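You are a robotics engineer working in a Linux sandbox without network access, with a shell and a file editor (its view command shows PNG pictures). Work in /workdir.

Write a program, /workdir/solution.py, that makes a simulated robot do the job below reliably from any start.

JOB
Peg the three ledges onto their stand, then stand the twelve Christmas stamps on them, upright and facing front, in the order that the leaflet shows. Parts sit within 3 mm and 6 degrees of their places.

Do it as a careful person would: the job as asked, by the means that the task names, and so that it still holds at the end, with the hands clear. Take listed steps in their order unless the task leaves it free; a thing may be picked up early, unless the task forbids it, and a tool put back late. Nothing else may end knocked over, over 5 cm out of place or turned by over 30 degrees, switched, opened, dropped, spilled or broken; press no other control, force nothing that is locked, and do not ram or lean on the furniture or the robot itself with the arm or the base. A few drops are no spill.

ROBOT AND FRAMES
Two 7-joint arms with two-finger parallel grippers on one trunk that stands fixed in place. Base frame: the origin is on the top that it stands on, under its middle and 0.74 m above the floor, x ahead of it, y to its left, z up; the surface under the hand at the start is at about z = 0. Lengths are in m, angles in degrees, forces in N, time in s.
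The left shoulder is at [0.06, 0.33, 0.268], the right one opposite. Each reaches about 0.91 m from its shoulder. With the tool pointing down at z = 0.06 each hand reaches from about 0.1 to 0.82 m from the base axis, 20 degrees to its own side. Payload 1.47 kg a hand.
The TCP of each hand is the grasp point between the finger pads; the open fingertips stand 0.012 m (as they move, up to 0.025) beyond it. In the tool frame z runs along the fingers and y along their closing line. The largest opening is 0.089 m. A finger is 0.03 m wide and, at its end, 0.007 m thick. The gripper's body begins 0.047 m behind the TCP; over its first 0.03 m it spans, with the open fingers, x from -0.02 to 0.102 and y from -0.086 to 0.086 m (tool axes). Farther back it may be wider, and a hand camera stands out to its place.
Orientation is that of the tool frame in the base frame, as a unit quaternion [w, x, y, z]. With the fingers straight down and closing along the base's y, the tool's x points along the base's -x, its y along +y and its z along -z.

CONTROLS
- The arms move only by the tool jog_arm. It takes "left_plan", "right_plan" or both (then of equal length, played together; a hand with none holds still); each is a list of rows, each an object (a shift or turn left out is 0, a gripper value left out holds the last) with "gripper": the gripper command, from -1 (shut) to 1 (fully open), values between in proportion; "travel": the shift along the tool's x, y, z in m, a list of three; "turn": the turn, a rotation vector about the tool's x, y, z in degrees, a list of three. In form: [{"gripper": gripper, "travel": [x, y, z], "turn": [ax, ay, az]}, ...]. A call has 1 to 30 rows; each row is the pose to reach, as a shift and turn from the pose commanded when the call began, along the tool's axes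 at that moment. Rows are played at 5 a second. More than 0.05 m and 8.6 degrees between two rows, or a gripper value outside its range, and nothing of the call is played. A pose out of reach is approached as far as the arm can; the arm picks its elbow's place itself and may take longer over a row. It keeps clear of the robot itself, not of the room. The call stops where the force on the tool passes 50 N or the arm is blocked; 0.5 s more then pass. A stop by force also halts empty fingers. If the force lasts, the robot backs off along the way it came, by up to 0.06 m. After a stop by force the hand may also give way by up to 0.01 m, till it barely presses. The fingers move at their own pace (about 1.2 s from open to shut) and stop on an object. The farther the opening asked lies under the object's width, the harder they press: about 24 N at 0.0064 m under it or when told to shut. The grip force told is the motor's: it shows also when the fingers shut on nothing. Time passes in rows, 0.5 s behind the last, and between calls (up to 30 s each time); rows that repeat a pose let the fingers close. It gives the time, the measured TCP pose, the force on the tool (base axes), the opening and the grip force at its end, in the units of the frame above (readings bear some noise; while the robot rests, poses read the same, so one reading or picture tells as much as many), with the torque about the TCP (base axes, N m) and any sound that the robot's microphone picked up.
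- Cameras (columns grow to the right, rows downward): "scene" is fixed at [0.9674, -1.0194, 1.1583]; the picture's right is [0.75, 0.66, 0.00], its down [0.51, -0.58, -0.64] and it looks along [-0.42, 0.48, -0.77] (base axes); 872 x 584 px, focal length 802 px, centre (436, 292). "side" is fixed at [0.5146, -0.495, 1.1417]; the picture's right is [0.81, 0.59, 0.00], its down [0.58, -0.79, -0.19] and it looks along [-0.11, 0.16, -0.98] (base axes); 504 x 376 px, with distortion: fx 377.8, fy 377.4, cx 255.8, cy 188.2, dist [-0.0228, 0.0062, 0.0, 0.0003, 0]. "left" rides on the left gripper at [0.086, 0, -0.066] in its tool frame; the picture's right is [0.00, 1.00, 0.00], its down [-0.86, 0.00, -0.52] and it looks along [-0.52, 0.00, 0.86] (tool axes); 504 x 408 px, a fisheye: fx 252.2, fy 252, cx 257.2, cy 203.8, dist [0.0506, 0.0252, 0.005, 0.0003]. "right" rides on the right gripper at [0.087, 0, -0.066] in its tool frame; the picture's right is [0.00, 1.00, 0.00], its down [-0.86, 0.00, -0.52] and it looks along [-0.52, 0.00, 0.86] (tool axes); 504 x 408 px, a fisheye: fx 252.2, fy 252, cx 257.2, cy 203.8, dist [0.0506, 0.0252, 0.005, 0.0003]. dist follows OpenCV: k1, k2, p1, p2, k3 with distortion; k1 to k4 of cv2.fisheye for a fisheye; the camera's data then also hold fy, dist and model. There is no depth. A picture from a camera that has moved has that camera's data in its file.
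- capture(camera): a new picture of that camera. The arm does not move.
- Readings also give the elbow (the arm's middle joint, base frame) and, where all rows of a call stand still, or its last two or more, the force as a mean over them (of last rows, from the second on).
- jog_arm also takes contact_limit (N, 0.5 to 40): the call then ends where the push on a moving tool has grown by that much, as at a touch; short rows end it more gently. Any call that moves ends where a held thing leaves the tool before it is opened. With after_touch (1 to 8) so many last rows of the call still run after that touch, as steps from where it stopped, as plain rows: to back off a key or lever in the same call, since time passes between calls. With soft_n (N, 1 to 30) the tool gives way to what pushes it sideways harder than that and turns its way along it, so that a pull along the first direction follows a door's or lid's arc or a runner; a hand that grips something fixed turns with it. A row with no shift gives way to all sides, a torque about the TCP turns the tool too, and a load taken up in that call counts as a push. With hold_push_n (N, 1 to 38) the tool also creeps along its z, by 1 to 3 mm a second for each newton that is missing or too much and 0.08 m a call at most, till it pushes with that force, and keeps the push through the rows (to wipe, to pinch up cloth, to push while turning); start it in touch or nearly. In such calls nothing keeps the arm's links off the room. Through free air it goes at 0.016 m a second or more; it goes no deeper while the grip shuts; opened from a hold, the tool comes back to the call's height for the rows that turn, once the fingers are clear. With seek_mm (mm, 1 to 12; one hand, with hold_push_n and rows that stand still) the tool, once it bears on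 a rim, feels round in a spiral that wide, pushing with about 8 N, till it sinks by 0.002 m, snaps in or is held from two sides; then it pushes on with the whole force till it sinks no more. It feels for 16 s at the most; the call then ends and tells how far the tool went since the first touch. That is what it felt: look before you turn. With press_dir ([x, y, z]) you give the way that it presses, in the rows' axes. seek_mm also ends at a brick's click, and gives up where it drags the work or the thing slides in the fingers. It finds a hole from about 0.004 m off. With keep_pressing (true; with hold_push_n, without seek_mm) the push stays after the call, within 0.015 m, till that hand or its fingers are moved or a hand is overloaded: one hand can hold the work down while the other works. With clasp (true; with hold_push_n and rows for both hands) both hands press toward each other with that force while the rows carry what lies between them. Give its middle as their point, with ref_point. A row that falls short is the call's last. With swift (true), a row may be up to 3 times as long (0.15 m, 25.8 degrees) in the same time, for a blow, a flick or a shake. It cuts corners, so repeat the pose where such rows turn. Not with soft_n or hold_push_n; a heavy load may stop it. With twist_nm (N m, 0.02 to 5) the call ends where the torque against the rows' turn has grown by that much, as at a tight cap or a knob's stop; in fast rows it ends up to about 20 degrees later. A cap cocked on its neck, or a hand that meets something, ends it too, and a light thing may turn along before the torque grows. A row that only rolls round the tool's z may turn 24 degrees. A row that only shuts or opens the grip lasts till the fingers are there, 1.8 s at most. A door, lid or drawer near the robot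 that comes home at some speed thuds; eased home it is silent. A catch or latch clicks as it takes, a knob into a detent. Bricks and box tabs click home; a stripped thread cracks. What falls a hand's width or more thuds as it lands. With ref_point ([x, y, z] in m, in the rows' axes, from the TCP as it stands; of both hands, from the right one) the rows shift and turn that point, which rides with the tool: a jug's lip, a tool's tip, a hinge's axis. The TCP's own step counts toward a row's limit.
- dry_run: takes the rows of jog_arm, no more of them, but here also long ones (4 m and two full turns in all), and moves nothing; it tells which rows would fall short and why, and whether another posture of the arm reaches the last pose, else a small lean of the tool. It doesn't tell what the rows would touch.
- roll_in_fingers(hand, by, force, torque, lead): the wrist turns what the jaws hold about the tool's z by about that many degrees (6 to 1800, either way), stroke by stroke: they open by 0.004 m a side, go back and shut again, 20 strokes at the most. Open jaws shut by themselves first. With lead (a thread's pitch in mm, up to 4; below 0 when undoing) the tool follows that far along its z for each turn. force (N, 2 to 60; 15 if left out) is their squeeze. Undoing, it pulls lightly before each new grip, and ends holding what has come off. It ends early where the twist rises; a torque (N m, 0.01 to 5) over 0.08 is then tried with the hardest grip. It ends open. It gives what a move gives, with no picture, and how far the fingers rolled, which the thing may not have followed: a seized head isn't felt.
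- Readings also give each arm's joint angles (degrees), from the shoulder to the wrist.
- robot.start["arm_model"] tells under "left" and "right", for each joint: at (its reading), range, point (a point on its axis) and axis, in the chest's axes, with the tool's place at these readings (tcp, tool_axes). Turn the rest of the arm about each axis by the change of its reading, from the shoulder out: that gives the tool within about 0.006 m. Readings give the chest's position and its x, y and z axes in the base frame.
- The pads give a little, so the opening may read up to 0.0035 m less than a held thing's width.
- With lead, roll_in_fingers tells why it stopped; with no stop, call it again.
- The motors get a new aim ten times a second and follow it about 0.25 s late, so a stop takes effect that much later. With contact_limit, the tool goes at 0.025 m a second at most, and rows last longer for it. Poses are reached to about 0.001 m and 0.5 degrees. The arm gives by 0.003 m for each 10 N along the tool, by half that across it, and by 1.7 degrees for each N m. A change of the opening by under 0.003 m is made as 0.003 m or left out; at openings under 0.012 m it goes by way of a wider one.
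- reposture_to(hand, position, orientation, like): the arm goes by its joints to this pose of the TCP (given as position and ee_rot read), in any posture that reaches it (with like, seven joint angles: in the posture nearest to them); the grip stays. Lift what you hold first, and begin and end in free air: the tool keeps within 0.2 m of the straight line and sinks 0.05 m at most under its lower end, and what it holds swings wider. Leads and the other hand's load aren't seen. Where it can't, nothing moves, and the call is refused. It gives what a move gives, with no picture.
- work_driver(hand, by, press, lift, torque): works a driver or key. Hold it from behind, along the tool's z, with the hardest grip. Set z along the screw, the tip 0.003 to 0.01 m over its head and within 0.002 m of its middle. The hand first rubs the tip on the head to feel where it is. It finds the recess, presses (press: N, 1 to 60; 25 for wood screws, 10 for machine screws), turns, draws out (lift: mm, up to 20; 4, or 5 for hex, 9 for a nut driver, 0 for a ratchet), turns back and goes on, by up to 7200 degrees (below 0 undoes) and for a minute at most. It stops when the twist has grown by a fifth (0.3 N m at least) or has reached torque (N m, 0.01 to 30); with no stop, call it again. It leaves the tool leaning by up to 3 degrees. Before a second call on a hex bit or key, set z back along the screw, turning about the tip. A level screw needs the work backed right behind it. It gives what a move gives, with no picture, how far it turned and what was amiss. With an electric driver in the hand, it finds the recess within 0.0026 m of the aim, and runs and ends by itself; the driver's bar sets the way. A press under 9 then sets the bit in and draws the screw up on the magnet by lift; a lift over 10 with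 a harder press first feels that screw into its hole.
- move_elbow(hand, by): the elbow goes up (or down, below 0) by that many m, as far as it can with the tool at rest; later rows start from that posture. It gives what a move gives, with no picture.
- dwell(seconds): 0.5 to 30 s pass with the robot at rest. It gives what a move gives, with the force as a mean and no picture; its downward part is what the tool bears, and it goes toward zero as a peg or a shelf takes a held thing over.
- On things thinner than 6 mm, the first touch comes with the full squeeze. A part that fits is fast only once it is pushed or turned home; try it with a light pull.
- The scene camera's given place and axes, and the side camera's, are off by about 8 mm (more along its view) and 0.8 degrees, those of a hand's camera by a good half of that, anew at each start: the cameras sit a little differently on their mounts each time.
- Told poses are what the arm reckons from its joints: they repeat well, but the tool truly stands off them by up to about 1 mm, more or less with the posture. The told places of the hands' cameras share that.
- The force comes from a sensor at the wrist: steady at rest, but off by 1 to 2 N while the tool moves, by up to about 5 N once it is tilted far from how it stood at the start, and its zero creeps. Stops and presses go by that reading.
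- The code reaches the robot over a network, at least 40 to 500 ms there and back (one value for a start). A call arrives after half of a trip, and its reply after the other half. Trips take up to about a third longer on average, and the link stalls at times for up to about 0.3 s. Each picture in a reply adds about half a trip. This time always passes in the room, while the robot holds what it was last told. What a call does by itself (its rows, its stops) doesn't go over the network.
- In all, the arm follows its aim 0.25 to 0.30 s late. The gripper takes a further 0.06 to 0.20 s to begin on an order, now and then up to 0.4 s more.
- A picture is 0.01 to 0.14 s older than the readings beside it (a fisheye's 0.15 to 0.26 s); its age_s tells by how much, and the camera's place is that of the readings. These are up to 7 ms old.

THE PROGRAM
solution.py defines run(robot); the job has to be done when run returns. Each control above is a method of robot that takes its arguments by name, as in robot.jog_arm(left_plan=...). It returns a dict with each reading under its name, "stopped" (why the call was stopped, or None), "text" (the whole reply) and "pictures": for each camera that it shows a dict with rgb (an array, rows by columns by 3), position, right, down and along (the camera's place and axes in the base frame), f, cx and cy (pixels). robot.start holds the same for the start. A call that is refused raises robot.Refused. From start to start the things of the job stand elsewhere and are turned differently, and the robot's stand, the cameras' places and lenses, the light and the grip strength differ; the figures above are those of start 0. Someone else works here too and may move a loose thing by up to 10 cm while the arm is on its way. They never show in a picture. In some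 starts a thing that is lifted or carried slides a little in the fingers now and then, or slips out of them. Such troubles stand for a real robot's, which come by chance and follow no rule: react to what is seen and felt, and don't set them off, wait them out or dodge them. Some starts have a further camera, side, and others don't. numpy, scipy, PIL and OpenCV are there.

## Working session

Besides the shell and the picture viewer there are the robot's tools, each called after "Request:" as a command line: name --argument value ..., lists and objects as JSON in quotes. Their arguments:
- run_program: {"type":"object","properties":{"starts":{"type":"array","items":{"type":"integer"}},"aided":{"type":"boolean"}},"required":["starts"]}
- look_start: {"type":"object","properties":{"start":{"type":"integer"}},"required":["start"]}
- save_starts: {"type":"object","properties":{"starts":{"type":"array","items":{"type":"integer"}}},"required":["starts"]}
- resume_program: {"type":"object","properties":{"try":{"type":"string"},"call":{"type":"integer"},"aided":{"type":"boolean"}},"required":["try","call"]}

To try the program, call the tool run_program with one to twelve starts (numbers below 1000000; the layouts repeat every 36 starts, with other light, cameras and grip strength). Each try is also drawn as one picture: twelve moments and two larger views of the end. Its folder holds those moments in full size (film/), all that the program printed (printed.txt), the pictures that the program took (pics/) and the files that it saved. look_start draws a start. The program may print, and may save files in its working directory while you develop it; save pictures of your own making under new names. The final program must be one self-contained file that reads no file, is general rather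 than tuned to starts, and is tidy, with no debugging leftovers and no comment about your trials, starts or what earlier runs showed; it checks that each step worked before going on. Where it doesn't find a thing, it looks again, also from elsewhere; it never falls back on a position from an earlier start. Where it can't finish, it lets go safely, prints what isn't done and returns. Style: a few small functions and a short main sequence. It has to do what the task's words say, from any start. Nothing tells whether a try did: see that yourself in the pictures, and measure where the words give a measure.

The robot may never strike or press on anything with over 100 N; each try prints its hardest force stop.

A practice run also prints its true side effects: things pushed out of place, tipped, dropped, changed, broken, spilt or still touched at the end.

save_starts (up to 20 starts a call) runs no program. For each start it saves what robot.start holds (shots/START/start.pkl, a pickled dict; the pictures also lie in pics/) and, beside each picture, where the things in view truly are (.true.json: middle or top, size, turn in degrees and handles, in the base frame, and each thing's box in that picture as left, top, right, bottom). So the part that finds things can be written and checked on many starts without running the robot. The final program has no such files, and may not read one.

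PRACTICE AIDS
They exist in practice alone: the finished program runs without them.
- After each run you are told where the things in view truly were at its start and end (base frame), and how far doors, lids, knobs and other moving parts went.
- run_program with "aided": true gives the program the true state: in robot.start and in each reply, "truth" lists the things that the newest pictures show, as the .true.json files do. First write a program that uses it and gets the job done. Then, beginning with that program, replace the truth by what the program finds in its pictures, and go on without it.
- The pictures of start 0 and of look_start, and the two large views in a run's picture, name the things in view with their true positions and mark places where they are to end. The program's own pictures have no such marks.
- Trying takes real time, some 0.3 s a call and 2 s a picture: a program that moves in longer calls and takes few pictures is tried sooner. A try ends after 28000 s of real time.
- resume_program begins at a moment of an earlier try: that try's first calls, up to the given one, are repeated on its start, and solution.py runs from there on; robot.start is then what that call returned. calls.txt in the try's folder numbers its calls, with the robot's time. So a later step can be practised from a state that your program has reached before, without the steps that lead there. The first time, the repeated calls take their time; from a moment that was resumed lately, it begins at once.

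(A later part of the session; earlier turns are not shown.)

Request:
run_program --starts '[34]' --aided true

```text
start 34: the program ran to its end; ended at 836 s after 494 calls; force stops 0; side effects: none; picture: runs/015_start34/film.png
truly, at the start (base frame, m): ledge stand middle [0.236, -0.218, 0.07], turned 90.0 degrees; stamp ledge middle [0.497, -0.221, 0.015], turned 90.0 degrees; stamp ledge middle [0.431, -0.217, 0.015], turned 90.0 degrees; stamp ledge middle [0.365, -0.213, 0.015], turned 90.0 degrees; sled stamp middle [0.272, -0.479, 0.023], turned 85.0 degrees; robin stamp middle [0.446, 0.131, 0.023], turned 91.0 degrees; drum stamp middle [0.359, -0.479, 0.023], turned 91.0 degrees; bow stamp middle [0.447, -0.565, 0.023], turned 96.0 degrees; cocoa stamp middle [0.36, -0.565, 0.023], turned 91.0 degrees; wool hat stamp middle [0.272, 0.131, 0.023], turned 92.0 degrees; pudding stamp middle [0.446, -0.479, 0.023], turned 96.0 degrees; skate stamp middle [0.446, 0.045, 0.023], turned 95.0 degrees; snowman stamp middle [0.359, 0.131, 0.023], turned 84.0 degrees; candy cane stamp middle [0.359, 0.045, 0.023], turned 96.0 degrees; cottage stamp middle [0.273, -0.565, 0.023], turned 92.0 degrees; lantern stamp middle [0.272, 0.045, 0.023], turned 90.0 degrees
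truly, at the end (base frame, m): ledge stand middle [0.236, -0.218, 0.07], turned 90.0 degrees; stamp ledge middle [0.184, -0.218, 0.125], turned 90.0 degrees; stamp ledge middle [0.238, -0.218, 0.08], turned 90.0 degrees; stamp ledge middle [0.292, -0.218, 0.035], turned 90.0 degrees; sled stamp middle [0.292, -0.324, 0.058], turned 90.0 degrees; robin stamp middle [0.294, -0.253, 0.06], turned 90.0 degrees; drum stamp middle [0.293, -0.183, 0.059], turned 90.0 degrees; bow stamp middle [0.293, -0.111, 0.06], turned 90.0 degrees; cocoa stamp middle [0.24, -0.324, 0.107], turned 90.0 degrees; wool hat stamp middle [0.239, -0.253, 0.107], turned 90.0 degrees; pudding stamp middle [0.239, -0.182, 0.106], turned 90.0 degrees; skate stamp middle [0.239, -0.111, 0.108], turned 90.0 degrees; snowman stamp middle [0.185, -0.324, 0.156], turned 90.0 degrees; candy cane stamp middle [0.186, -0.253, 0.155], turned 90.0 degrees; cottage stamp middle [0.185, -0.182, 0.154], turned 90.0 degrees; lantern stamp middle [0.185, -0.111, 0.156], turned 90.0 degrees
[pic 21] peg_ledge 1: the ledge did not go over its pegs
[pic 42] stand_stamp stamp 2 of row 1: it has moved
[pic 49] stand_stamp stamp 2 of row 1: it did not go down into its ledge
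[pic 124] END cpu 59.88092887
```

```bash
cd /workdir && cat build.sh && wc -l src/*.py dev/*.py && cat src/p1.py
```

```text
#!/bin/bash
cd /workdir; cat src/p1.py src/p2.py src/p3.py > solution.py
[ "$1" = dev ] && cat dev/debug.py >> solution.py
python -c "import ast;ast.parse(open('/workdir/solution.py').read())" && wc -l solution.py
  194 src/p1.py
  264 src/p2.py
  387 src/p3.py
   36 dev/cam0.py
  119 dev/core.py
   25 dev/data.py
   72 dev/debug.py
   29 dev/e1.py
   45 dev/e2.py
   24 dev/e3.py
   48 dev/e4.py
   78 dev/e5.py
   20 dev/env.py
   33 dev/env2.py
   93 dev/leaf.py
   87 dev/lib0.py
   41 dev/marks.py
   34 dev/sim0.py
   78 dev/view.py
 1707 total
"""Pegs three ledges onto their stand and stands twelve stamps on them in the leaflet's order.

The right arm does the work, guided by the camera on its hand. Lengths are in m, angles in degrees.
"""
import itertools

import cv2
import numpy as np
from scipy.optimize import least_squares
from scipy.spatial.transform import Rotation

X, Y, Z = np.eye(3)
inv = np.linalg.inv

FULL_OPENING = 0.0888
MAT, TRAY_FLOOR = 0.007, 0.011
STEPS = [(-0.053, 0.117), (0.001, 0.072), (0.055, 0.027)]  # x and z in the stand's frame, top row first
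PEG_Y, PEG_TIP = 0.15, 0.0135
LEDGE = np.array([0.036, 0.328, 0.015])
LEDGE_FLOOR = 0.012
TRAY_WALLS = [wall for side in (-1, 1)
              for wall in (((side * 0.1445, 0), (0.003, 0.202)), ((0, side * 0.0995), (0.292, 0.003)))]
THICKNESS, SPACING = 0.024, 0.071  # of a stamp, and from stamp to stamp on a ledge
BAR_LENGTH, BAR_PITCH, DRAWN_SCALE = 0.302, 0.085, 1.3  # the ledges and stamps as the leaflet draws them


class Trouble(Exception):
    """A step did not work out."""


# ---------------------------------------------------------------- poses (4 x 4) and boxes

def shift(*offset):
    pose = np.eye(4)
    pose[:3, 3] = np.ravel(offset)
    return pose


def turn(axis, degrees=1.0):
    pose = np.eye(4)
    pose[:3, :3] = cv2.Rodrigues(np.radians(degrees) * np.asarray(axis, float))[0]
    return pose


def nudge(change):
    """The pose for three shifts in mm and three turns in degrees."""
    return shift(np.asarray(change[:3]) / 1000) @ turn(change[3:])


def tool(x, y, z, heading=0, tilt=0):
    """A hand pose with the camera toward `heading` and the fingers leaning that way by `tilt`."""
    return shift(x, y, z) @ turn(Z, heading) @ turn(Y, -tilt) @ turn(X, 180)


def apply(pose, points):
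    return np.asarray(points) @ pose[:3, :3].T + pose[:3, 3]


def turn_of(pose):
    return Rotation.from_matrix(pose[:3, :3]).as_rotvec(degrees=True)


def heading_of(pose):
    return np.degrees(np.arctan2(-pose[0, 1], pose[1, 1]))


def near(a, b, length, degrees=180):
    way = inv(a) @ b
    return np.linalg.norm(way[:3, 3]) < length and np.linalg.norm(turn_of(way)) <= degrees


def raised(pose, height):
    return shift(0, 0, height) @ pose


def box_points(low, high, count):
    return np.array(list(itertools.product(*np.linspace(low, high, count).T)))


def clearance(points, boxes):
    """The least distance from points to boxes, given as (pose, size); below zero inside one."""
    beyond = np.array([abs(apply(inv(pose), points)) - np.divide(size, 2) for pose, size in boxes])
    return (np.linalg.norm(beyond.clip(0), axis=-1) + beyond.max(-1).clip(None, 0)).min()


# ---------------------------------------------------------------- the arm

def finger_reach(opening):
    """How far the fingertips stand beyond the TCP."""
    return np.sqrt(0.055 ** 2 - (opening / 2 - 0.009) ** 2) - 0.03


def pinch(width, *place):
    """The hand pose that puts the fingertips, shut to `width`, at a place given as for `tool`."""
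    return tool(*place) @ shift(0, 0, -finger_reach(width))


def hand_points(opening):
    """Points of the fingers, the gripper's body, the camera and the wrist in the tool frame."""
    tip, side = finger_reach(opening), opening / 2
    half = np.vstack([box_points((-0.015, side, tip - 0.03), (0.015, side + 0.007, tip), 7),
                      box_points((-0.015, side, -0.047), (0.015, side + 0.025, tip - 0.045), 3),
                      box_points((-0.02, 0, -0.077), (0.02, side + 0.042, -0.047), 3),
                      box_points((0.02, 0, -0.1), (0.102, 0.03, -0.047), 3),
                      box_points((-0.065, 0, -0.25), (0.045, 0.045, -0.1), 4)])
    return np.vstack([half, half * [1, -1, 1]])


class Arm:
    LOW = np.array([-130, -50, -45, 20, -150, 15, -168.])
    HIGH = np.array([130, 100, 45, 171, 150, 160, 168.])

    def __init__(self, robot, hand):
        self.robot, self.hand = robot, hand
        self.model = robot.start["arm_model"][hand]
        self.chest = shift(robot.start["chest position"])
        self.chest[:3, :3] = np.transpose(robot.start["chest axes"])
        self.read(robot.start)
        self.aim = self.pose

    def read(self, reply):
        self.pose = shift(reply[self.hand + "_position"])
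        self.pose[:3, :3] = Rotation.from_quat(np.roll(reply[self.hand + "_ee_rot"], -1)).as_matrix()
        self.opening = reply[self.hand + "_opening"]
        self.joints = reply[self.hand + "_joint angles"]
        return reply["stopped"]

    def forward(self, joints):
        pose = self.chest
        for angle, at, point, axis in zip(joints, *(self.model[key] for key in ("at", "point", "axis"))):
            pose = pose @ shift(point) @ turn(axis, angle - at) @ shift(np.negative(point))
        end = shift(self.model["tcp"])
        end[:3, :3] = np.transpose(self.model["tool_axes"])
        return pose @ end

    def posture(self, pose):
        """Joint angles for a pose, elbow up and well within the limits, or None."""
        def miss(joints):
            error = inv(pose) @ self.forward(joints)
            return np.r_[error[:3, 3] * 1000, turn_of(error) * 5, joints[2] * 0.005]

        reach = apply(pose, [0, 0, -0.25]) - apply(self.chest, self.model["point"][0])
        swivel = np.degrees(np.arctan2(reach[1], reach[0]))
        twist = swivel - heading_of(pose @ turn(X, 180))
        for bend in (0, -np.copysign(90, twist)):
            seed = np.clip([swivel, 10, 0, 130, bend, 60, twist - bend], self.LOW + 1, self.HIGH - 1)
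            fit = least_squares(miss, seed, bounds=(self.LOW, self.HIGH), max_nfev=60)
            if np.linalg.norm(fit.fun[:6]) < 1:
                return fit.x
        return None

    def reaches(self, *poses):
        return all(self.posture(pose) is not None for pose in poses)

    def swing(self, pose, joints):
        """Goes by the joints to a pose in free air."""
        quaternion = np.roll(Rotation.from_matrix(pose[:3, :3]).as_quat(), 1)
        stopped = self.read(self.robot.reposture_to(hand=self.hand, position=pose[:3, 3].tolist(),
                                                    orientation=quaternion.tolist(), like=joints.tolist()))
        self.aim = self.pose if stopped else pose
        if stopped:
            raise Trouble(stopped)

    def go(self, pose, opening=None, step=0.025, rest=0, **options):
        """Goes straight to a pose, or with contact_limit as far as a touch."""
        share = 0
        while share < 1:
            way = inv(self.aim) @ pose
            travel, swivel = way[:3, 3], turn_of(way)
            count = int(max(np.linalg.norm(travel) / step, np.linalg.norm(swivel) / 8)) + 1
            shares = np.arange(1, min(count, 30 - rest) + 1) / count
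            share = shares[-1]
            grip = {} if opening is None else {"gripper": min(2 * float(opening) / FULL_OPENING - 1, 1)}
            rows = [{"travel": (travel * part).tolist(), "turn": (swivel * part).tolist(), **grip}
                    for part in [*shares, *[share] * rest]]
            stopped = self.read(self.robot.jog_arm(**{self.hand + "_plan": rows}, **options))
            if stopped and "row's line" in stopped:
                self.aim = self.aim @ shift(travel * ((inv(self.aim) @ self.pose)[:3, 3] @ travel) / (travel @ travel))
                return
            if stopped:
                self.aim = self.pose
                raise Trouble(stopped)
            self.aim = self.aim @ shift(travel * share) @ turn(swivel * share)

    def feel(self, pose, limit, slack):
        """Goes gently toward a pose, past one false touch; tells whether it got within `slack` of it."""
        for _ in range(2):
            self.go(pose, step=0.0025, contact_limit=limit)
            if near(self.pose, pose, slack):
                return True
        return False

    def grip(self, opening):
        self.go(self.aim, opening, rest=3)
```

```bash
cd /workdir && cat src/p2.py
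```

```text
# ---------------------------------------------------------------- pictures

class View:
    """A picture of the fisheye on the hand; `mount` corrects the told pose of the camera."""

    def __init__(self, picture, mount):
        self.rgb = picture["rgb"].astype(np.float32)
        self.focus = np.array([picture["f"], picture["fy"]])
        self.centre = np.array([picture["cx"], picture["cy"]])
        self.lens = np.r_[picture["dist"][::-1], 1]
        self.told = shift(picture["position"])
        self.told[:3, :3] = Rotation.from_matrix(np.transpose([picture[k] for k in ("right", "down", "along")])).as_matrix()
        self.pose = self.told @ mount

    def pixels(self, points):
        local = apply(inv(self.pose), points)
        off = np.hypot(local[..., :1], local[..., 1:2]) + 1e-9
        angle = np.arctan2(off, local[..., 2:])
        return local[..., :2] / off * angle * np.polyval(self.lens, angle ** 2) * self.focus + self.centre

    def rays(self, pixels):
        flat = (pixels - self.centre) / self.focus
        angle = off = np.linalg.norm(flat, axis=-1, keepdims=True) + 1e-9
        for _ in range(15):
            angle = off / np.polyval(self.lens, angle ** 2)
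        return np.concatenate([flat / off * np.sin(angle), np.cos(angle)], -1)

    def colours(self, points):
        """The colours at a grid of points, and where the open fingers leave them in sight."""
        u, v = np.moveaxis(self.pixels(points).astype(np.float32), -1, 0)
        side = abs(u - self.centre[0])
        seen = (side < 242) & (v > 3) & (v < 390) & ((v < 250) | (side < 75))
        return cv2.remap(self.rgb, u, v, cv2.INTER_LINEAR, borderMode=cv2.BORDER_REPLICATE), seen


def grid(pose, size, cell):
    """Points on the xy plane of a pose: rows run along its x, columns along its y."""
    x, y = (np.arange(-half, half + 1) * cell for half in np.round(np.divide(size, 2 * cell)))
    return apply(pose, np.stack(np.broadcast_arrays(x[:, None], y, 0.0), -1))


def blurred(values, sigma):
    return cv2.GaussianBlur(values, (0, 0), sigma)


def warmth(colours):
    """High on wood, in any light."""
    return (colours[..., 0] - colours[..., 2]) / (colours[..., 0] + colours[..., 2] + 10)


def pallor(colours):
    """Low on the mat and on wood, high where a clear tray veils the mat."""
    return colours.min(-1) / (colours.max(-1) + 10)


def greenness(colours):
    return (colours[..., 1] - colours[..., 0]) / (colours[..., 1] + colours[..., 0] + 10)


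def darkness(colours):
    return -np.log(colours.max(-1) + 8)


def patches(mask, least):
    """The outlines, as (row, column) points, of what is at least that many cells wide in a mask."""
    mask = cv2.morphologyEx(mask.astype(np.uint8), cv2.MORPH_OPEN, np.ones((least, least)))
    return [outline[:, 0, ::-1] for outline in cv2.findContours(mask, cv2.RETR_EXTERNAL, cv2.CHAIN_APPROX_NONE)[0]]


def search(chart_at, pose, reach, cell, turns):
    """The pose that scores best among the shifts and turns of `pose` in its xy plane, and its score."""
    found = []
    for angle in turns:
        frame = pose @ turn(Z, angle)
        chart = chart_at(frame, 2 * reach, cell)
        best = np.unravel_index(chart.argmax(), chart.shape) - (np.array(chart.shape) - 1) / 2
        found.append((frame @ shift(*best * cell, 0), chart.max()))
    return max(found, key=lambda result: result[1])


def marks_in(views, feature, marks, enough):
    """Charts for `search`: the share of the marks, given as (middle, size), at which `feature` stands out."""
    def relief(view, frame, span, cell, size):
        half = np.round(np.divide(size, 2 * cell)).astype(int)
        rim = half + round(0.01 / cell)
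        colours, seen = view.colours(grid(frame, span + 2 * cell * rim, cell))
        values = (feature(colours) - blurred(feature(colours), 0.005 / cell)) * seen
        return cv2.blur(values, 2 * half[::-1] + 1)[rim[0]:-rim[0], rim[1]:-rim[1]]

    return lambda frame, span, cell: np.mean(
        [np.tanh(sum(relief(view, frame @ shift(middle), span, cell, size) for view in views) / enough)
         for middle, size in marks], 0)


def find_mount(views, faces):
    """The correction of the camera's pose with which all views put the stamps' prints at the same places."""
    plane = grid(faces, (0.4, 0.9), 0.001)
    sift, features, pairs = cv2.SIFT_create(contrastThreshold=0.02), [], []
    for view in views:
        colours, seen = view.colours(plane)
        keys, looks = sift.detectAndCompute(colours.mean(2).astype(np.uint8), seen.astype(np.uint8))
        points = apply(faces, [(key.pt[1] / 1000 - 0.2, key.pt[0] / 1000 - 0.45, 0) for key in keys])
        features.append((view.told, points, view.rays(view.pixels(points)), looks))
    for (told_a, at_a, rays_a, looks_a), (told_b, at_b, rays_b, looks_b) in itertools.combinations(features, 2):
        for best, second in cv2.BFMatcher().knnMatch(looks_a, looks_b, k=2):
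            a, b = best.queryIdx, best.trainIdx
            if best.distance < 0.7 * second.distance and np.linalg.norm(at_a[a] - at_b[b]) < 0.02:
                pairs.append(((told_a, told_b), (rays_a[a], rays_b[b])))
    if len(pairs) < 60:
        raise Trouble("the pictures share too few features to set the camera by")
    told, rays = map(np.array, zip(*pairs))

    def gaps(change):
        poses = told @ nudge(change)
        eyes, ways = poses[..., :3, 3], (poses[..., :3, :3] @ rays[..., None])[..., 0]
        hits = eyes + ways * (faces[2, 3] - eyes[..., 2:]) / ways[..., 2:]
        return 1000 * (hits[:, 0] - hits[:, 1]).ravel()

    change = np.zeros(6)
    for scale in (2, 1, 0.3):
        change = least_squares(gaps, change, loss="cauchy", f_scale=scale).x
    return nudge(change)


# ---------------------------------------------------------------- finding things

SPOT = (0.006, 0.006)
HOLES = [((0, y, LEDGE_FLOOR), SPOT) for y in (-PEG_Y, PEG_Y)]


def pegs(pegged):
    """The marks of the pegs in the rows that are known to be bare (False) or to bear a ledge (True)."""
    return [((STEPS[row][0], y, STEPS[row][1] + (PEG_TIP if state else 0.0075)), SPOT)
            for row, state in pegged.items() for y in (-PEG_Y, PEG_Y)]


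def find_stand(views, guess, pegged):
    """The stand's pose from its wooden pegs, or None."""
    chart_at = marks_in(views, warmth, pegs(pegged), 0.05 * len(views))
    for reach, turns in ((0.006, range(-1, 2)), (0.15, range(-15, 16))):
        pose, _ = search(chart_at, guess, reach, 0.0015, turns)
        pose, score = search(chart_at, pose, 0.003, 0.0003, np.arange(-1, 1.1, 0.1))
        if score > 0.6:
            return pose
    return None


def find_tray(view, guess):
    """The pose of a clear tray, which is pale up to its rim; or None."""
    inside, outside = (marks_in([view], pallor, [((*np.add(middle, np.sign(middle) * offset), 0.033), np.multiply(size, 0.8))
                                                 for middle, size in TRAY_WALLS], 0.05) for offset in (-0.0015, 0.0045))
    pose, score = search(lambda *where: inside(*where) - outside(*where), guess, 0.1, 0.0015, range(-12, 13))
    return pose if score > 0.7 else None


def find_ledges(view, middle):
    """The poses (of the underside, y along it) of the ledges that lie on the mat, from their holes."""
    mat, ledges = raised(middle, MAT), []
    chart = marks_in([view], darkness, [((0, 0, LEDGE_FLOOR), SPOT)], 1)(mat, 0.6, 0.001)
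    holes = [apply(mat, [*outline.mean(0) / 1000 - 0.3, 0]) for outline in patches(chart > 0.25, 2)]
    for right, left in itertools.combinations(sorted(holes, key=lambda hole: hole[1]), 2):
        if abs(np.linalg.norm(left - right) - 2 * PEG_Y) < 0.004:
            pose = shift((left + right) / 2) @ turn(Z, np.degrees(np.arctan2(right[0] - left[0], left[1] - right[1])))
            between = blurred(view.colours(grid(raised(pose, LEDGE_FLOOR), (0.02, 0.28), 0.001))[0], 2)
            if np.ptp(greenness(between)) < 0.12 and np.ptp(darkness(between)) < 1.2:
                ledges.append(search(marks_in([view], darkness, HOLES, 1), pose, 0.002, 0.0003, np.arange(-0.5, 0.6, 0.1))[0])
    return ledges


def shows_tip(view, peg):
    """Whether the tip of a peg shows in the hole of a dark ledge."""
    red = view.colours(grid(peg, (0.024, 0.024), 0.001))[0][..., 0]
    off = np.hypot(*np.mgrid[-12:13, -12:13])
    return np.percentile(red[(off > 9) & (off < 12)], 90) < 0.65 * np.median(red[off < 3])


def find_leaflet(view):
    """The pose of the middle one of the three bars on the leaflet (x down the sheet), or None."""
    guess = view.pose @ turn(X, 15) @ shift(0, 0, 0.27) @ turn(Z, -90) @ turn(X, 180)
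    points = grid(np.eye(4), (0.45, 0.8), 0.001)
    colours, seen = view.colours(apply(guess, points))
    grey, ends = colours.max(2), []
    for outline in patches(seen & (grey < 0.55 * cv2.morphologyEx(grey, cv2.MORPH_CLOSE, np.ones((25, 25)))), 4):
        sides = cv2.minAreaRect(outline)[1]
        if max(sides) > 150 and min(sides) < 22:
            rows, columns = outline.T
            line = np.polyfit(columns, rows, 1)
            ends.append([(np.polyval(line, column), column, 0) for column in (columns.min() - 0.5, columns.max() + 0.5)])
    if len(ends) != 3:
        return None
    pixels = view.pixels(apply(guess, points[0, 0] + np.reshape(sorted(ends), (6, 3)) / 1000))
    drawn = [(x * BAR_PITCH, y * BAR_LENGTH / 2, 0) for x in (-1, 0, 1) for y in (-1, 1)]
    fit = least_squares(lambda change: (view.pixels(apply(guess @ nudge(change), drawn)) - pixels).ravel(), np.zeros(6))
    return guess @ nudge(fit.x) if abs(fit.fun).max() < 2 else None


def read_leaflet(view, sheet):
    """The stamps that are drawn on the bars, row by row from the top left."""
    stamps = []
    for row in range(3):
        points = grid(shift((row - 1) * BAR_PITCH - 0.043, 0, 0), (0.078, BAR_LENGTH), 0.0005)
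        tan = blurred(warmth(view.colours(apply(sheet, points))[0]), 1)
        corners = [(points[tuple(outline.min(0))], points[tuple(outline.max(0))])
                   for outline in patches(tan > np.percentile(tan, 20) + 0.07, 7)]
        tiles = sorted((c for c in corners if min((c[1] - c[0])[:2]) > 0.03), key=lambda c: c[0][1])
        for column, (low, high) in enumerate(tiles):
            drawn = sheet @ shift((low + high) / 2) @ np.diag([DRAWN_SCALE] * 3 + [1])
            stamps.append(Stamp(row, column, (high - low)[:2] / DRAWN_SCALE, (view, drawn)))
    return stamps


def shades(view, pose, size, cell):
    """What stays of a print under other light: its fine shading and its hues."""
    red, green, blue = np.moveaxis(np.log(blurred(view.colours(grid(pose, size, cell))[0], 1) + 6), -1, 0)
    light = (red + green + blue) / 3
    return np.dstack([light - blurred(light, 0.004 / cell), (red - green) / 2, (green - blue) / 2])


class Stamp:
    """Its pose is that of its face: x down the picture, y to the picture's right, z out of it."""

    def __init__(self, row, column, size, sample):
        self.row, self.column, self.size = row, column, size
        self.sample = sample  # a view, and the pose at which it shows the picture
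        self.pose, self.stands = None, False

    def __str__(self):
        return f"stamp {self.column + 1} of row {self.row + 1}"

    def box(self):
        return self.pose @ shift(0, 0, -THICKNESS / 2), (*self.size, THICKNESS)

    def place(self, stand):
        x, z = STEPS[self.row]
        foot = stand @ shift(x, (self.column - 1.5) * SPACING, z + LEDGE_FLOOR)
        return foot @ shift(THICKNESS / 2, 0, self.size[0] / 2) @ turn(Y, 90)

    def align(self, view, pose, free):
        """Fits the pose to a view in the `free` ones of its six freedoms; also gives the likeness (up to 1)."""
        def look(view, pose):
            values = shades(view, pose, self.size - 0.006, 0.0007)
            values = (values - values.mean((0, 1))).ravel()
            return values / (np.linalg.norm(values) + 1e-9)

        steps, sample = np.eye(6)[list(free)] / 2, look(*self.sample)
        for _ in range(30):
            slopes = np.transpose([look(view, pose @ nudge(step)) - look(view, pose @ nudge(-step)) for step in steps]) / 2
            change = np.linalg.lstsq(slopes, sample - look(view, pose), rcond=None)[0] @ steps
            pose = pose @ nudge(change.clip(-3, 3))
            if abs(change).max() < 0.03:
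                break
        return pose, look(view, pose) @ sample

    def seek(self, view, guess, reach, turns, free):
        """The pose of its face in a view, in or near the plane of `guess`; or None."""
        def chart_at(frame, span, cell):
            return cv2.matchTemplate(shades(view, frame, self.size - 0.006 + span, cell),
                                     shades(*self.sample, self.size - 0.006, cell), cv2.TM_CCOEFF_NORMED)

        pose, _ = search(chart_at, guess, reach, 0.0015, turns)
        pose, likeness = self.align(view, pose, free)
        return pose if likeness > 0.75 else None
```

```bash
cd /workdir && cat src/p3.py
```

```text
# ---------------------------------------------------------------- the bench

# Hand poses to look from, in the frame of the stand (x to its front) as it was first seen.
FRONT, MIDDLE = tool(0.12, 0, 0.24, 0, -28), tool(0.2, 0, 0.2)
ACROSS = {-1: tool(0.05, -0.08, 0.18, -90, 30), 1: tool(0.06, 0.09, 0.18, 90, 25)}
AT_TRAY = {-1: [tool(0.16, -0.26, 0.16, -60, 15), tool(0.18, -0.26, 0.16, 50, 10), tool(0.14, -0.28, 0.16, 0, 15)],
           1: [tool(0.22, 0.28, 0.16, -40, -15), tool(0.14, 0.28, 0.16, 0, 15)]}
AT_LEAFLET = [tool(-0.1, -0.33, 0.27, 20, -48), tool(-0.08, -0.36, 0.28, 10, -42), tool(-0.06, -0.28, 0.28, 25, -48)]

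FLAT, HELD = (0, 1, 5), (0, 2, 4)  # how a stamp can move when it lies, and between the fingers


class Bench:
    """The right arm, and what it knows of the things on the table."""

    def __init__(self, robot):
        self.robot, self.arm = robot, Arm(robot, "right")
        self.mount = np.eye(4)
        self.table = self.stand = shift(0.29, -0.275, 0)  # where the search for the stand begins
        self.pegged = dict.fromkeys(range(3), False)
        self.leaflet, self.trays, self.ledges, self.stamps = None, {}, [], []
        self.trail = []  # the way that the hand has come since it took hold of something

    def boxes(self, but=None):
        boxes = [(self.stand @ shift((x - 0.054) / 2, 0, 0), (x + 0.106, 0.328, 2 * z + 0.03)) for x, z in STEPS]
        boxes += [(tray @ shift(*middle, 0), (*size, 0.066)) for tray in self.trays.values() for middle, size in TRAY_WALLS]
        boxes += [(raised(ledge, LEDGE[2] / 2), LEDGE) for ledge in self.ledges if ledge is not but]
        boxes += [stamp.box() for stamp in self.stamps if stamp.pose is not None and stamp is not but]
        return boxes + ([] if self.leaflet is None else [(self.leaflet @ shift(-0.03, -0.055, 0), (0.3, 0.42, 0.01))])

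    def room(self, hand, opening, but=None):
        """How far a hand at that pose is from all but one of the things."""
        return clearance(apply(hand, hand_points(opening)), self.boxes(but))

    def travel(self, pose):
        """Swings to a pose in free air, by way of a point before the stand if the direct way is not clear."""
        arm, routes = self.arm, []
        for via in ([], *([self.table @ tool(0.2, y, 0.22)] for y in (0, -0.2, 0.2))):
            route = [(stop, arm.posture(stop)) for stop in (*via, pose)]
            if all(joints is not None for _, joints in route):
                legs = itertools.pairwise([arm.joints, *(joints for _, joints in route)])
                way = [arm.forward(joints) for leg in legs for joints in np.linspace(*leg, 12)]
                routes.append((min(min(self.room(hand, arm.opening), hand[2, 3] - 0.045) for hand in way), route))
                if routes[-1][0] > 0.025:
                    break
        room, route = max(routes, key=lambda found: round(found[0], 2), default=(0, None))
        if room < 0.005:
            raise Trouble("the hand has no clear way")
        for stop in route:
            arm.swing(*stop)

    def look(self, place=None):
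        """A picture from where the hand is, or with open fingers from another place."""
        if place is not None:
            self.travel(place)
            self.arm.go(self.arm.aim, FULL_OPENING, rest=2)
        return View(self.robot.capture(camera="right")["pictures"]["right"], self.mount)

    def take(self, hand, width):
        """Goes down to a pose and shuts the fingers on something of that width."""
        if not self.arm.feel(hand, 4, 0.003):
            raise Trouble("the fingers met something on their way down")
        self.arm.grip(0)
        if abs(self.arm.opening - width) > 0.003:
            raise Trouble("the fingers did not get the right hold")
        self.trail = [self.arm.aim]

    def carry(self, pose, **options):
        self.arm.go(pose, **options)
        self.trail.append(pose)
        if self.arm.opening < 0.015:
            raise Trouble("it slipped out of the fingers")

    def let_go(self, away, margin=0.01):
        """Opens the fingers a little and draws them back."""
        self.trail = []
        self.arm.grip(self.arm.opening + margin)
        self.arm.go(shift(away) @ self.arm.aim, step=0.015, rest=3)

    def drag(self, thing, top, size):
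        """Presses the shut fingers on a hemmed-in thing and draws it to where it has the most room."""
        def room(way):
            outline = apply(shift(way) @ top, box_points((-size[0] / 2, -size[1] / 2, -0.005), (size[0] / 2, size[1] / 2, -0.005), 12))
            edge = 0.29 - apply(inv(self.table), outline)[:, 0].max()
            return min(clearance(outline, self.boxes(thing)), edge + 0.02)

        arm = self.arm
        way = max((turn(Z, angle)[:3, 0] * 0.025 for angle in range(0, 360, 15)),
                  key=lambda way: room(way) + room(way / 2) + room(way / 4))
        hand = first((hand for hand in (top @ pinch(0, 0, 0, 0, heading) for heading in (-90, 90, 0, 180))
                      if arm.reaches(hand, raised(hand, 0.07))), "it is out of reach")
        self.travel(raised(hand, 0.07))
        arm.go(raised(hand, 0.008), 0, rest=5)
        arm.feel(raised(hand, -0.005), 3, 0.01)
        arm.go(shift(way) @ arm.aim, step=0.003, hold_push_n=5)
        arm.go(raised(arm.aim, 0.07))

    def back_off(self):
        """Puts back what the hand holds where it took it, and lifts the hand clear."""
        arm = self.arm
        if self.trail and arm.opening > 0.015:
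            for pose in self.trail[:0:-1]:
                arm.go(pose)
            arm.feel(self.trail[0], 4, 0.003)
        self.let_go(Z * 0.06)


# ---------------------------------------------------------------- looking round

def first(results, trouble):
    """The first result that is not None."""
    for result in results:
        if result is not None:
            return result
    raise Trouble(trouble)


def glance_at_stand(bench):
    """The stand's rough pose, and the picture from its front that shows it."""
    for offset in ((0, 0, 0), (0, 0, 0.06), (0, 0.12, 0.06), (0, -0.12, 0.06)):
        view = bench.look(bench.stand @ shift(offset) @ FRONT)
        stand = find_stand([view], bench.stand, bench.pegged)
        if stand is not None:
            return stand, view
    raise Trouble("the stand was not found")


def measure_stand(bench):
    """Notes the stand's exact pose from a close look at each of its ends, and gives these pictures."""
    for _ in range(3):
        views = {side: bench.look(bench.stand @ ACROSS[side]) for side in (1, -1)}
        stand = find_stand(views.values(), bench.stand, bench.pegged)
        if stand is not None and near(stand, bench.stand, 0.02):
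            bench.stand = stand
            return views
        bench.stand = glance_at_stand(bench)[0]
    raise Trouble("the stand's pegs were not found")


def read_order(bench, place):
    view = bench.look(bench.table @ place)
    bench.leaflet = find_leaflet(view)
    stamps = [] if bench.leaflet is None else read_leaflet(view, bench.leaflet)
    return stamps if [stamp.row for stamp in stamps] == [0] * 4 + [1] * 4 + [2] * 4 else None


def survey(bench):
    """Finds the stand, sets the camera by a round of pictures, and reads the leaflet."""
    bench.table = bench.stand = glance_at_stand(bench)[0]
    views = {side: [bench.look(bench.table @ place) for place in (ACROSS[side], *AT_TRAY[side])] for side in (1, -1)}
    bench.mount = find_mount(views[1] + views[-1], bench.table @ shift(0.12, 0, TRAY_FLOOR + THICKNESS))
    bench.stamps = first((read_order(bench, place) for place in AT_LEAFLET), "the leaflet could not be read")
    for side, (*_, view) in views.items():
        view.pose = view.told @ bench.mount
        note_tray(bench, side, view)
    measure_stand(bench)


def note_tray(bench, side, view):
    """Notes where the tray on that side is, and the stamps in it."""
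    guess = bench.trays.get(side, bench.table @ shift(0.12, side * 0.3, 0))
    bench.trays[side] = first([find_tray(view, guess)], "a tray was not found")
    note_stamps(bench, view, bench.trays[side], 0.17)


def note_stamps(bench, view, middle, reach):
    """Notes the stamps that lie face up around a point of the table."""
    for stamp in bench.stamps:
        if not stamp.stands:
            pose = stamp.seek(view, raised(middle, TRAY_FLOOR + THICKNESS), reach, range(0, 360, 15), FLAT)
            if pose is not None:
                in_tray = any(all(abs((inv(tray) @ pose)[:2, 3]) < (0.14, 0.095)) for tray in bench.trays.values())
                stamp.pose = stamp.align(view, raised(pose, 0 if in_tray else MAT - TRAY_FLOOR), FLAT)[0]


def hunt(bench, stamp):
    """Looks over the table till the stamp is found."""
    stamp.pose = None
    for side in sorted((-1, 0, 1), key=lambda side: abs((inv(bench.table) @ bench.arm.pose)[1, 3] - side * 0.3)):
        if side:
            note_tray(bench, side, bench.look(bench.table @ AT_TRAY[side][-1]))
        else:
            note_stamps(bench, bench.look(bench.table @ MIDDLE), bench.table @ shift(0.2, 0, 0), 0.22)
        if stamp.pose is not None:
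            return
    raise Trouble("it was not found")


# ---------------------------------------------------------------- the ledges

LEDGE_GRASP = pinch(LEDGE[0], 0, -0.01, 0.011, -90, 40)


def choose_ledge(bench):
    """The ledge nearest to the stand that has room for the fingers, and the opening for it."""
    for _ in range(3):
        bench.ledges = first((find_ledges(bench.look(bench.table @ place), bench.table @ shift(0.2, 0, 0)) or None
                              for place in (MIDDLE, raised(MIDDLE, 0.08), shift(0.06, 0, 0.05) @ MIDDLE)), "no ledge was found")
        bench.ledges.sort(key=lambda ledge: ledge[0, 3])
        for opening, ledge in itertools.product(LEDGE[0] + np.array([0.014, 0.007]), bench.ledges):
            if bench.room(ledge @ LEDGE_GRASP, opening, ledge) > 0.0015:
                return ledge, opening
        bench.drag(bench.ledges[-1], raised(bench.ledges[-1], LEDGE_FLOOR), LEDGE)
    raise Trouble("the fingers have no room at any ledge")


def pick_ledge(bench):
    arm, (ledge, opening) = bench.arm, choose_ledge(bench)
    hand = ledge @ LEDGE_GRASP
    bench.travel(raised(hand, 0.1))
    arm.go(raised(hand, 0.025), opening, rest=4)
    if not shows(bench.look(), darkness, HOLES[0], 1, ledge, 0.003):
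        raise Trouble("the ledge has moved")
    bench.take(hand, LEDGE[0])
    if not shows(bench.look(), darkness, HOLES[0], 1, ledge, 0.003):
        raise Trouble("the ledge has moved")


def shows(view, feature, mark, enough, pose, reach):
    """Whether a mark of the thing at that pose is within reach of its place."""
    found, score = search(marks_in([view], feature, [mark], enough), pose, 2 * reach, 0.0004, [0])
    return score > 0.25 and near(found, pose, reach)


def peg_ledge(bench, row):
    arm, (x, z) = bench.arm, STEPS[row]
    pick_ledge(bench)
    seat = bench.stand @ shift(x, 0, z) @ LEDGE_GRASP
    bench.carry(raised(arm.aim, 0.02), step=0.01)
    bench.carry(raised(arm.aim, seat[2, 3] + 0.03 - arm.aim[2, 3]))
    bench.carry(shift(0.036, 0, 0.03) @ seat, rest=3)
    view = bench.look()
    if not shows(view, darkness, HOLES[0], 1, arm.pose @ inv(LEDGE_GRASP), 0.008):
        raise Trouble("the ledge has slid in the fingers")
    if not shows(view, warmth, pegs({row: False})[0], 0.1, bench.stand, 0.007):
        raise Trouble("the stand has moved")
    bench.carry(raised(seat, 0.023), step=0.015)
    if not arm.feel(raised(seat, -0.006), 4, 0.01):
        raise Trouble("the ledge did not go over its pegs")
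    bench.let_go(Z * 0.05)
    arm.go(shift(0.1 - x, 0, 0) @ arm.aim)


def ledge_is_on(bench, row):
    del bench.pegged[row]
    views, (x, z) = measure_stand(bench), STEPS[row]
    bench.pegged[row] = all(shows_tip(view, bench.stand @ shift(x, side * PEG_Y, z + PEG_TIP)) for side, view in views.items())
    return bench.pegged[row]


# ---------------------------------------------------------------- the stamps

def standing_grasp(stamp):
    """The hold by the sides, from the front and above, with which a stamp is stood on its ledge."""
    height, width = stamp.size
    return pinch(width, height / 2 - 0.0196, 0, -0.0115, 0, 45)


def can_take(bench, stamp, hand, opening):
    return bench.room(hand, opening, stamp) > 0.001 and bench.arm.reaches(hand, raised(hand, 0.07))


def pick_stamp(bench, stamp, grasp, width, opening):
    """Takes hold of a lying stamp after a last close look; gives a picture of it in the fingers."""
    bench.travel(raised(stamp.pose @ grasp, 0.07))
    bench.arm.go(raised(stamp.pose @ grasp, 0.03), opening, rest=4)
    confirm(stamp, bench.look())
    bench.arm.go(raised(stamp.pose @ grasp, 0.025))
    bench.take(stamp.pose @ grasp, width)
    view = bench.look()
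    confirm(stamp, view)
    return view


def confirm(stamp, view):
    pose = stamp.seek(view, stamp.pose, 0.005, [0], FLAT)
    if pose is None or not near(pose, stamp.pose, 0.006, 6):
        raise Trouble("it has moved")
    stamp.pose = pose


def free_spot(bench, stamp, grasp):
    """A pose on the mat to which this grasp can bring the stamp and from which it can be stood."""
    for y, heading in itertools.product((0, -0.08, 0.08), (90, -90, 45, -45)):
        pose = bench.table @ shift(0.2, y, MAT + THICKNESS) @ turn(Z, heading)
        if all(can_take(bench, stamp, pose @ hold, 0.075) for hold in (grasp, standing_grasp(stamp))):
            return pose
    return None


def bring_out(bench, stamp):
    """Lays a stamp that is badly placed for the standing grasp on the free mat before the stand."""
    for margin, tilt, quarter in itertools.product((0.016, 0.006), (0, 20), range(4)):
        width = stamp.size[1 - quarter % 2]
        grasp = pinch(width, 0, 0, -0.014, 90 * quarter, tilt)
        spot = free_spot(bench, stamp, grasp) if can_take(bench, stamp, stamp.pose @ grasp, width + margin) else None
        if spot is not None:
            pick_stamp(bench, stamp, grasp, width, width + margin)
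            stamp.pose = None
            bench.carry(raised(bench.arm.aim, 0.07))
            bench.travel(raised(spot @ grasp, 0.07))
            bench.trail = [spot @ grasp]
            bench.carry(raised(spot @ grasp, 0.012))
            bench.arm.feel(raised(spot @ grasp, -0.004), 2, 0.008)
            bench.let_go(Z * 0.06)
            return
    bench.drag(stamp, stamp.pose, stamp.size)


def opening_for(bench, stamp):
    """The opening with which the standing grasp can take the stamp as it lies, or None."""
    for opening in stamp.size[1] + np.array([0.016, 0.008]):
        if abs(heading_of(stamp.pose)) < 100 and can_take(bench, stamp, stamp.pose @ standing_grasp(stamp), opening):
            return opening
    return None


def stand_stamp(bench, stamp):
    arm, place = bench.arm, stamp.place(bench.stand)
    if stamp.pose is None:
        hunt(bench, stamp)
    for _ in range(3):
        if opening_for(bench, stamp) is None:
            bring_out(bench, stamp)
            hunt(bench, stamp)
    opening = first([opening_for(bench, stamp)], "the fingers have no room at it")
    view = pick_stamp(bench, stamp, standing_grasp(stamp), stamp.size[1], opening)
    held, grasp = Stamp(stamp.row, stamp.column, stamp.size, (view, stamp.pose)), inv(stamp.pose) @ arm.pose
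    bench.carry(raised(arm.aim, 0.05), step=0.02)
    bench.carry(tool(*arm.aim[:3, 3], heading_of(stamp.pose), 10), step=0.04)
    bench.carry(bench.stand @ tool(0.17, (inv(bench.stand) @ place)[1, 3], 0.1, 0, -25), step=0.04)
    for offset, guard in (((-0.03, 0, 0.06), {}), ((-0.014, 0, 0), {"contact_limit": 6})):
        bench.carry(place @ shift(offset) @ grasp, rest=2, **guard)
        pose = held.seek(bench.look(), arm.pose @ inv(grasp), 0.008, [0], HELD)
        if pose is None or not near(arm.pose, pose @ standing_grasp(stamp), 0.015, 12):
            raise Trouble("it has slid in the fingers")
        grasp = inv(pose) @ arm.pose
    bench.carry(place @ shift(-0.01, 0, 0) @ grasp)
    if not arm.feel(place @ shift(0.008, 0, 0) @ grasp, 2, 0.0095):
        raise Trouble("it did not go down into its ledge")
    bench.let_go(arm.aim[:3, 2] * -0.05)
    stamp.pose = place
    pose = held.seek(bench.look(), place, 0.006, [0], (0, 1, 2, 4))
    arm.go(arm.aim @ shift(0, 0, -0.05))


def stamp_is_on(bench, stamp):
    stand, view = glance_at_stand(bench)
    if not near(stand, bench.stand, 0.006, 2):
        bench.stand = stand
        measure_stand(bench)
    place = stamp.place(bench.stand)
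    pose = stamp.seek(view, place, 0.006, [0], (1, 2))
    stamp.stands = pose is not None and near(pose, place, 0.008)
    stamp.pose = place if stamp.stands else None
    return stamp.stands


# ---------------------------------------------------------------- the job

def persist(bench, step, is_done, thing, attempts=5):
    """Tries a step till its check holds; after trouble, the hand is first made safe."""
    for _ in range(attempts):
        try:
            step(bench, thing)
        except Trouble as trouble:
            print(f"{step.__name__} {thing}: {trouble}")
            bench.back_off()
        if is_done(bench, thing):
            return True
    return False


def run(robot):
    bench, left = Bench(robot), Arm(robot, "left")
    left.go(shift(0.36, 0.5, 0.34) @ turn(Z, 45) @ shift(-left.aim[:3, 3]) @ left.aim, step=0.04)
    survey(bench)
    for row in (2, 1, 0):
        if not persist(bench, peg_ledge, ledge_is_on, row):
            print(f"Not done: ledge {row + 1}")
            return
    bench.ledges = []
    for stamp in bench.stamps:
        if not persist(bench, stand_stamp, stamp_is_on, stamp, 3):
            print(f"Not done: {stamp}")
```

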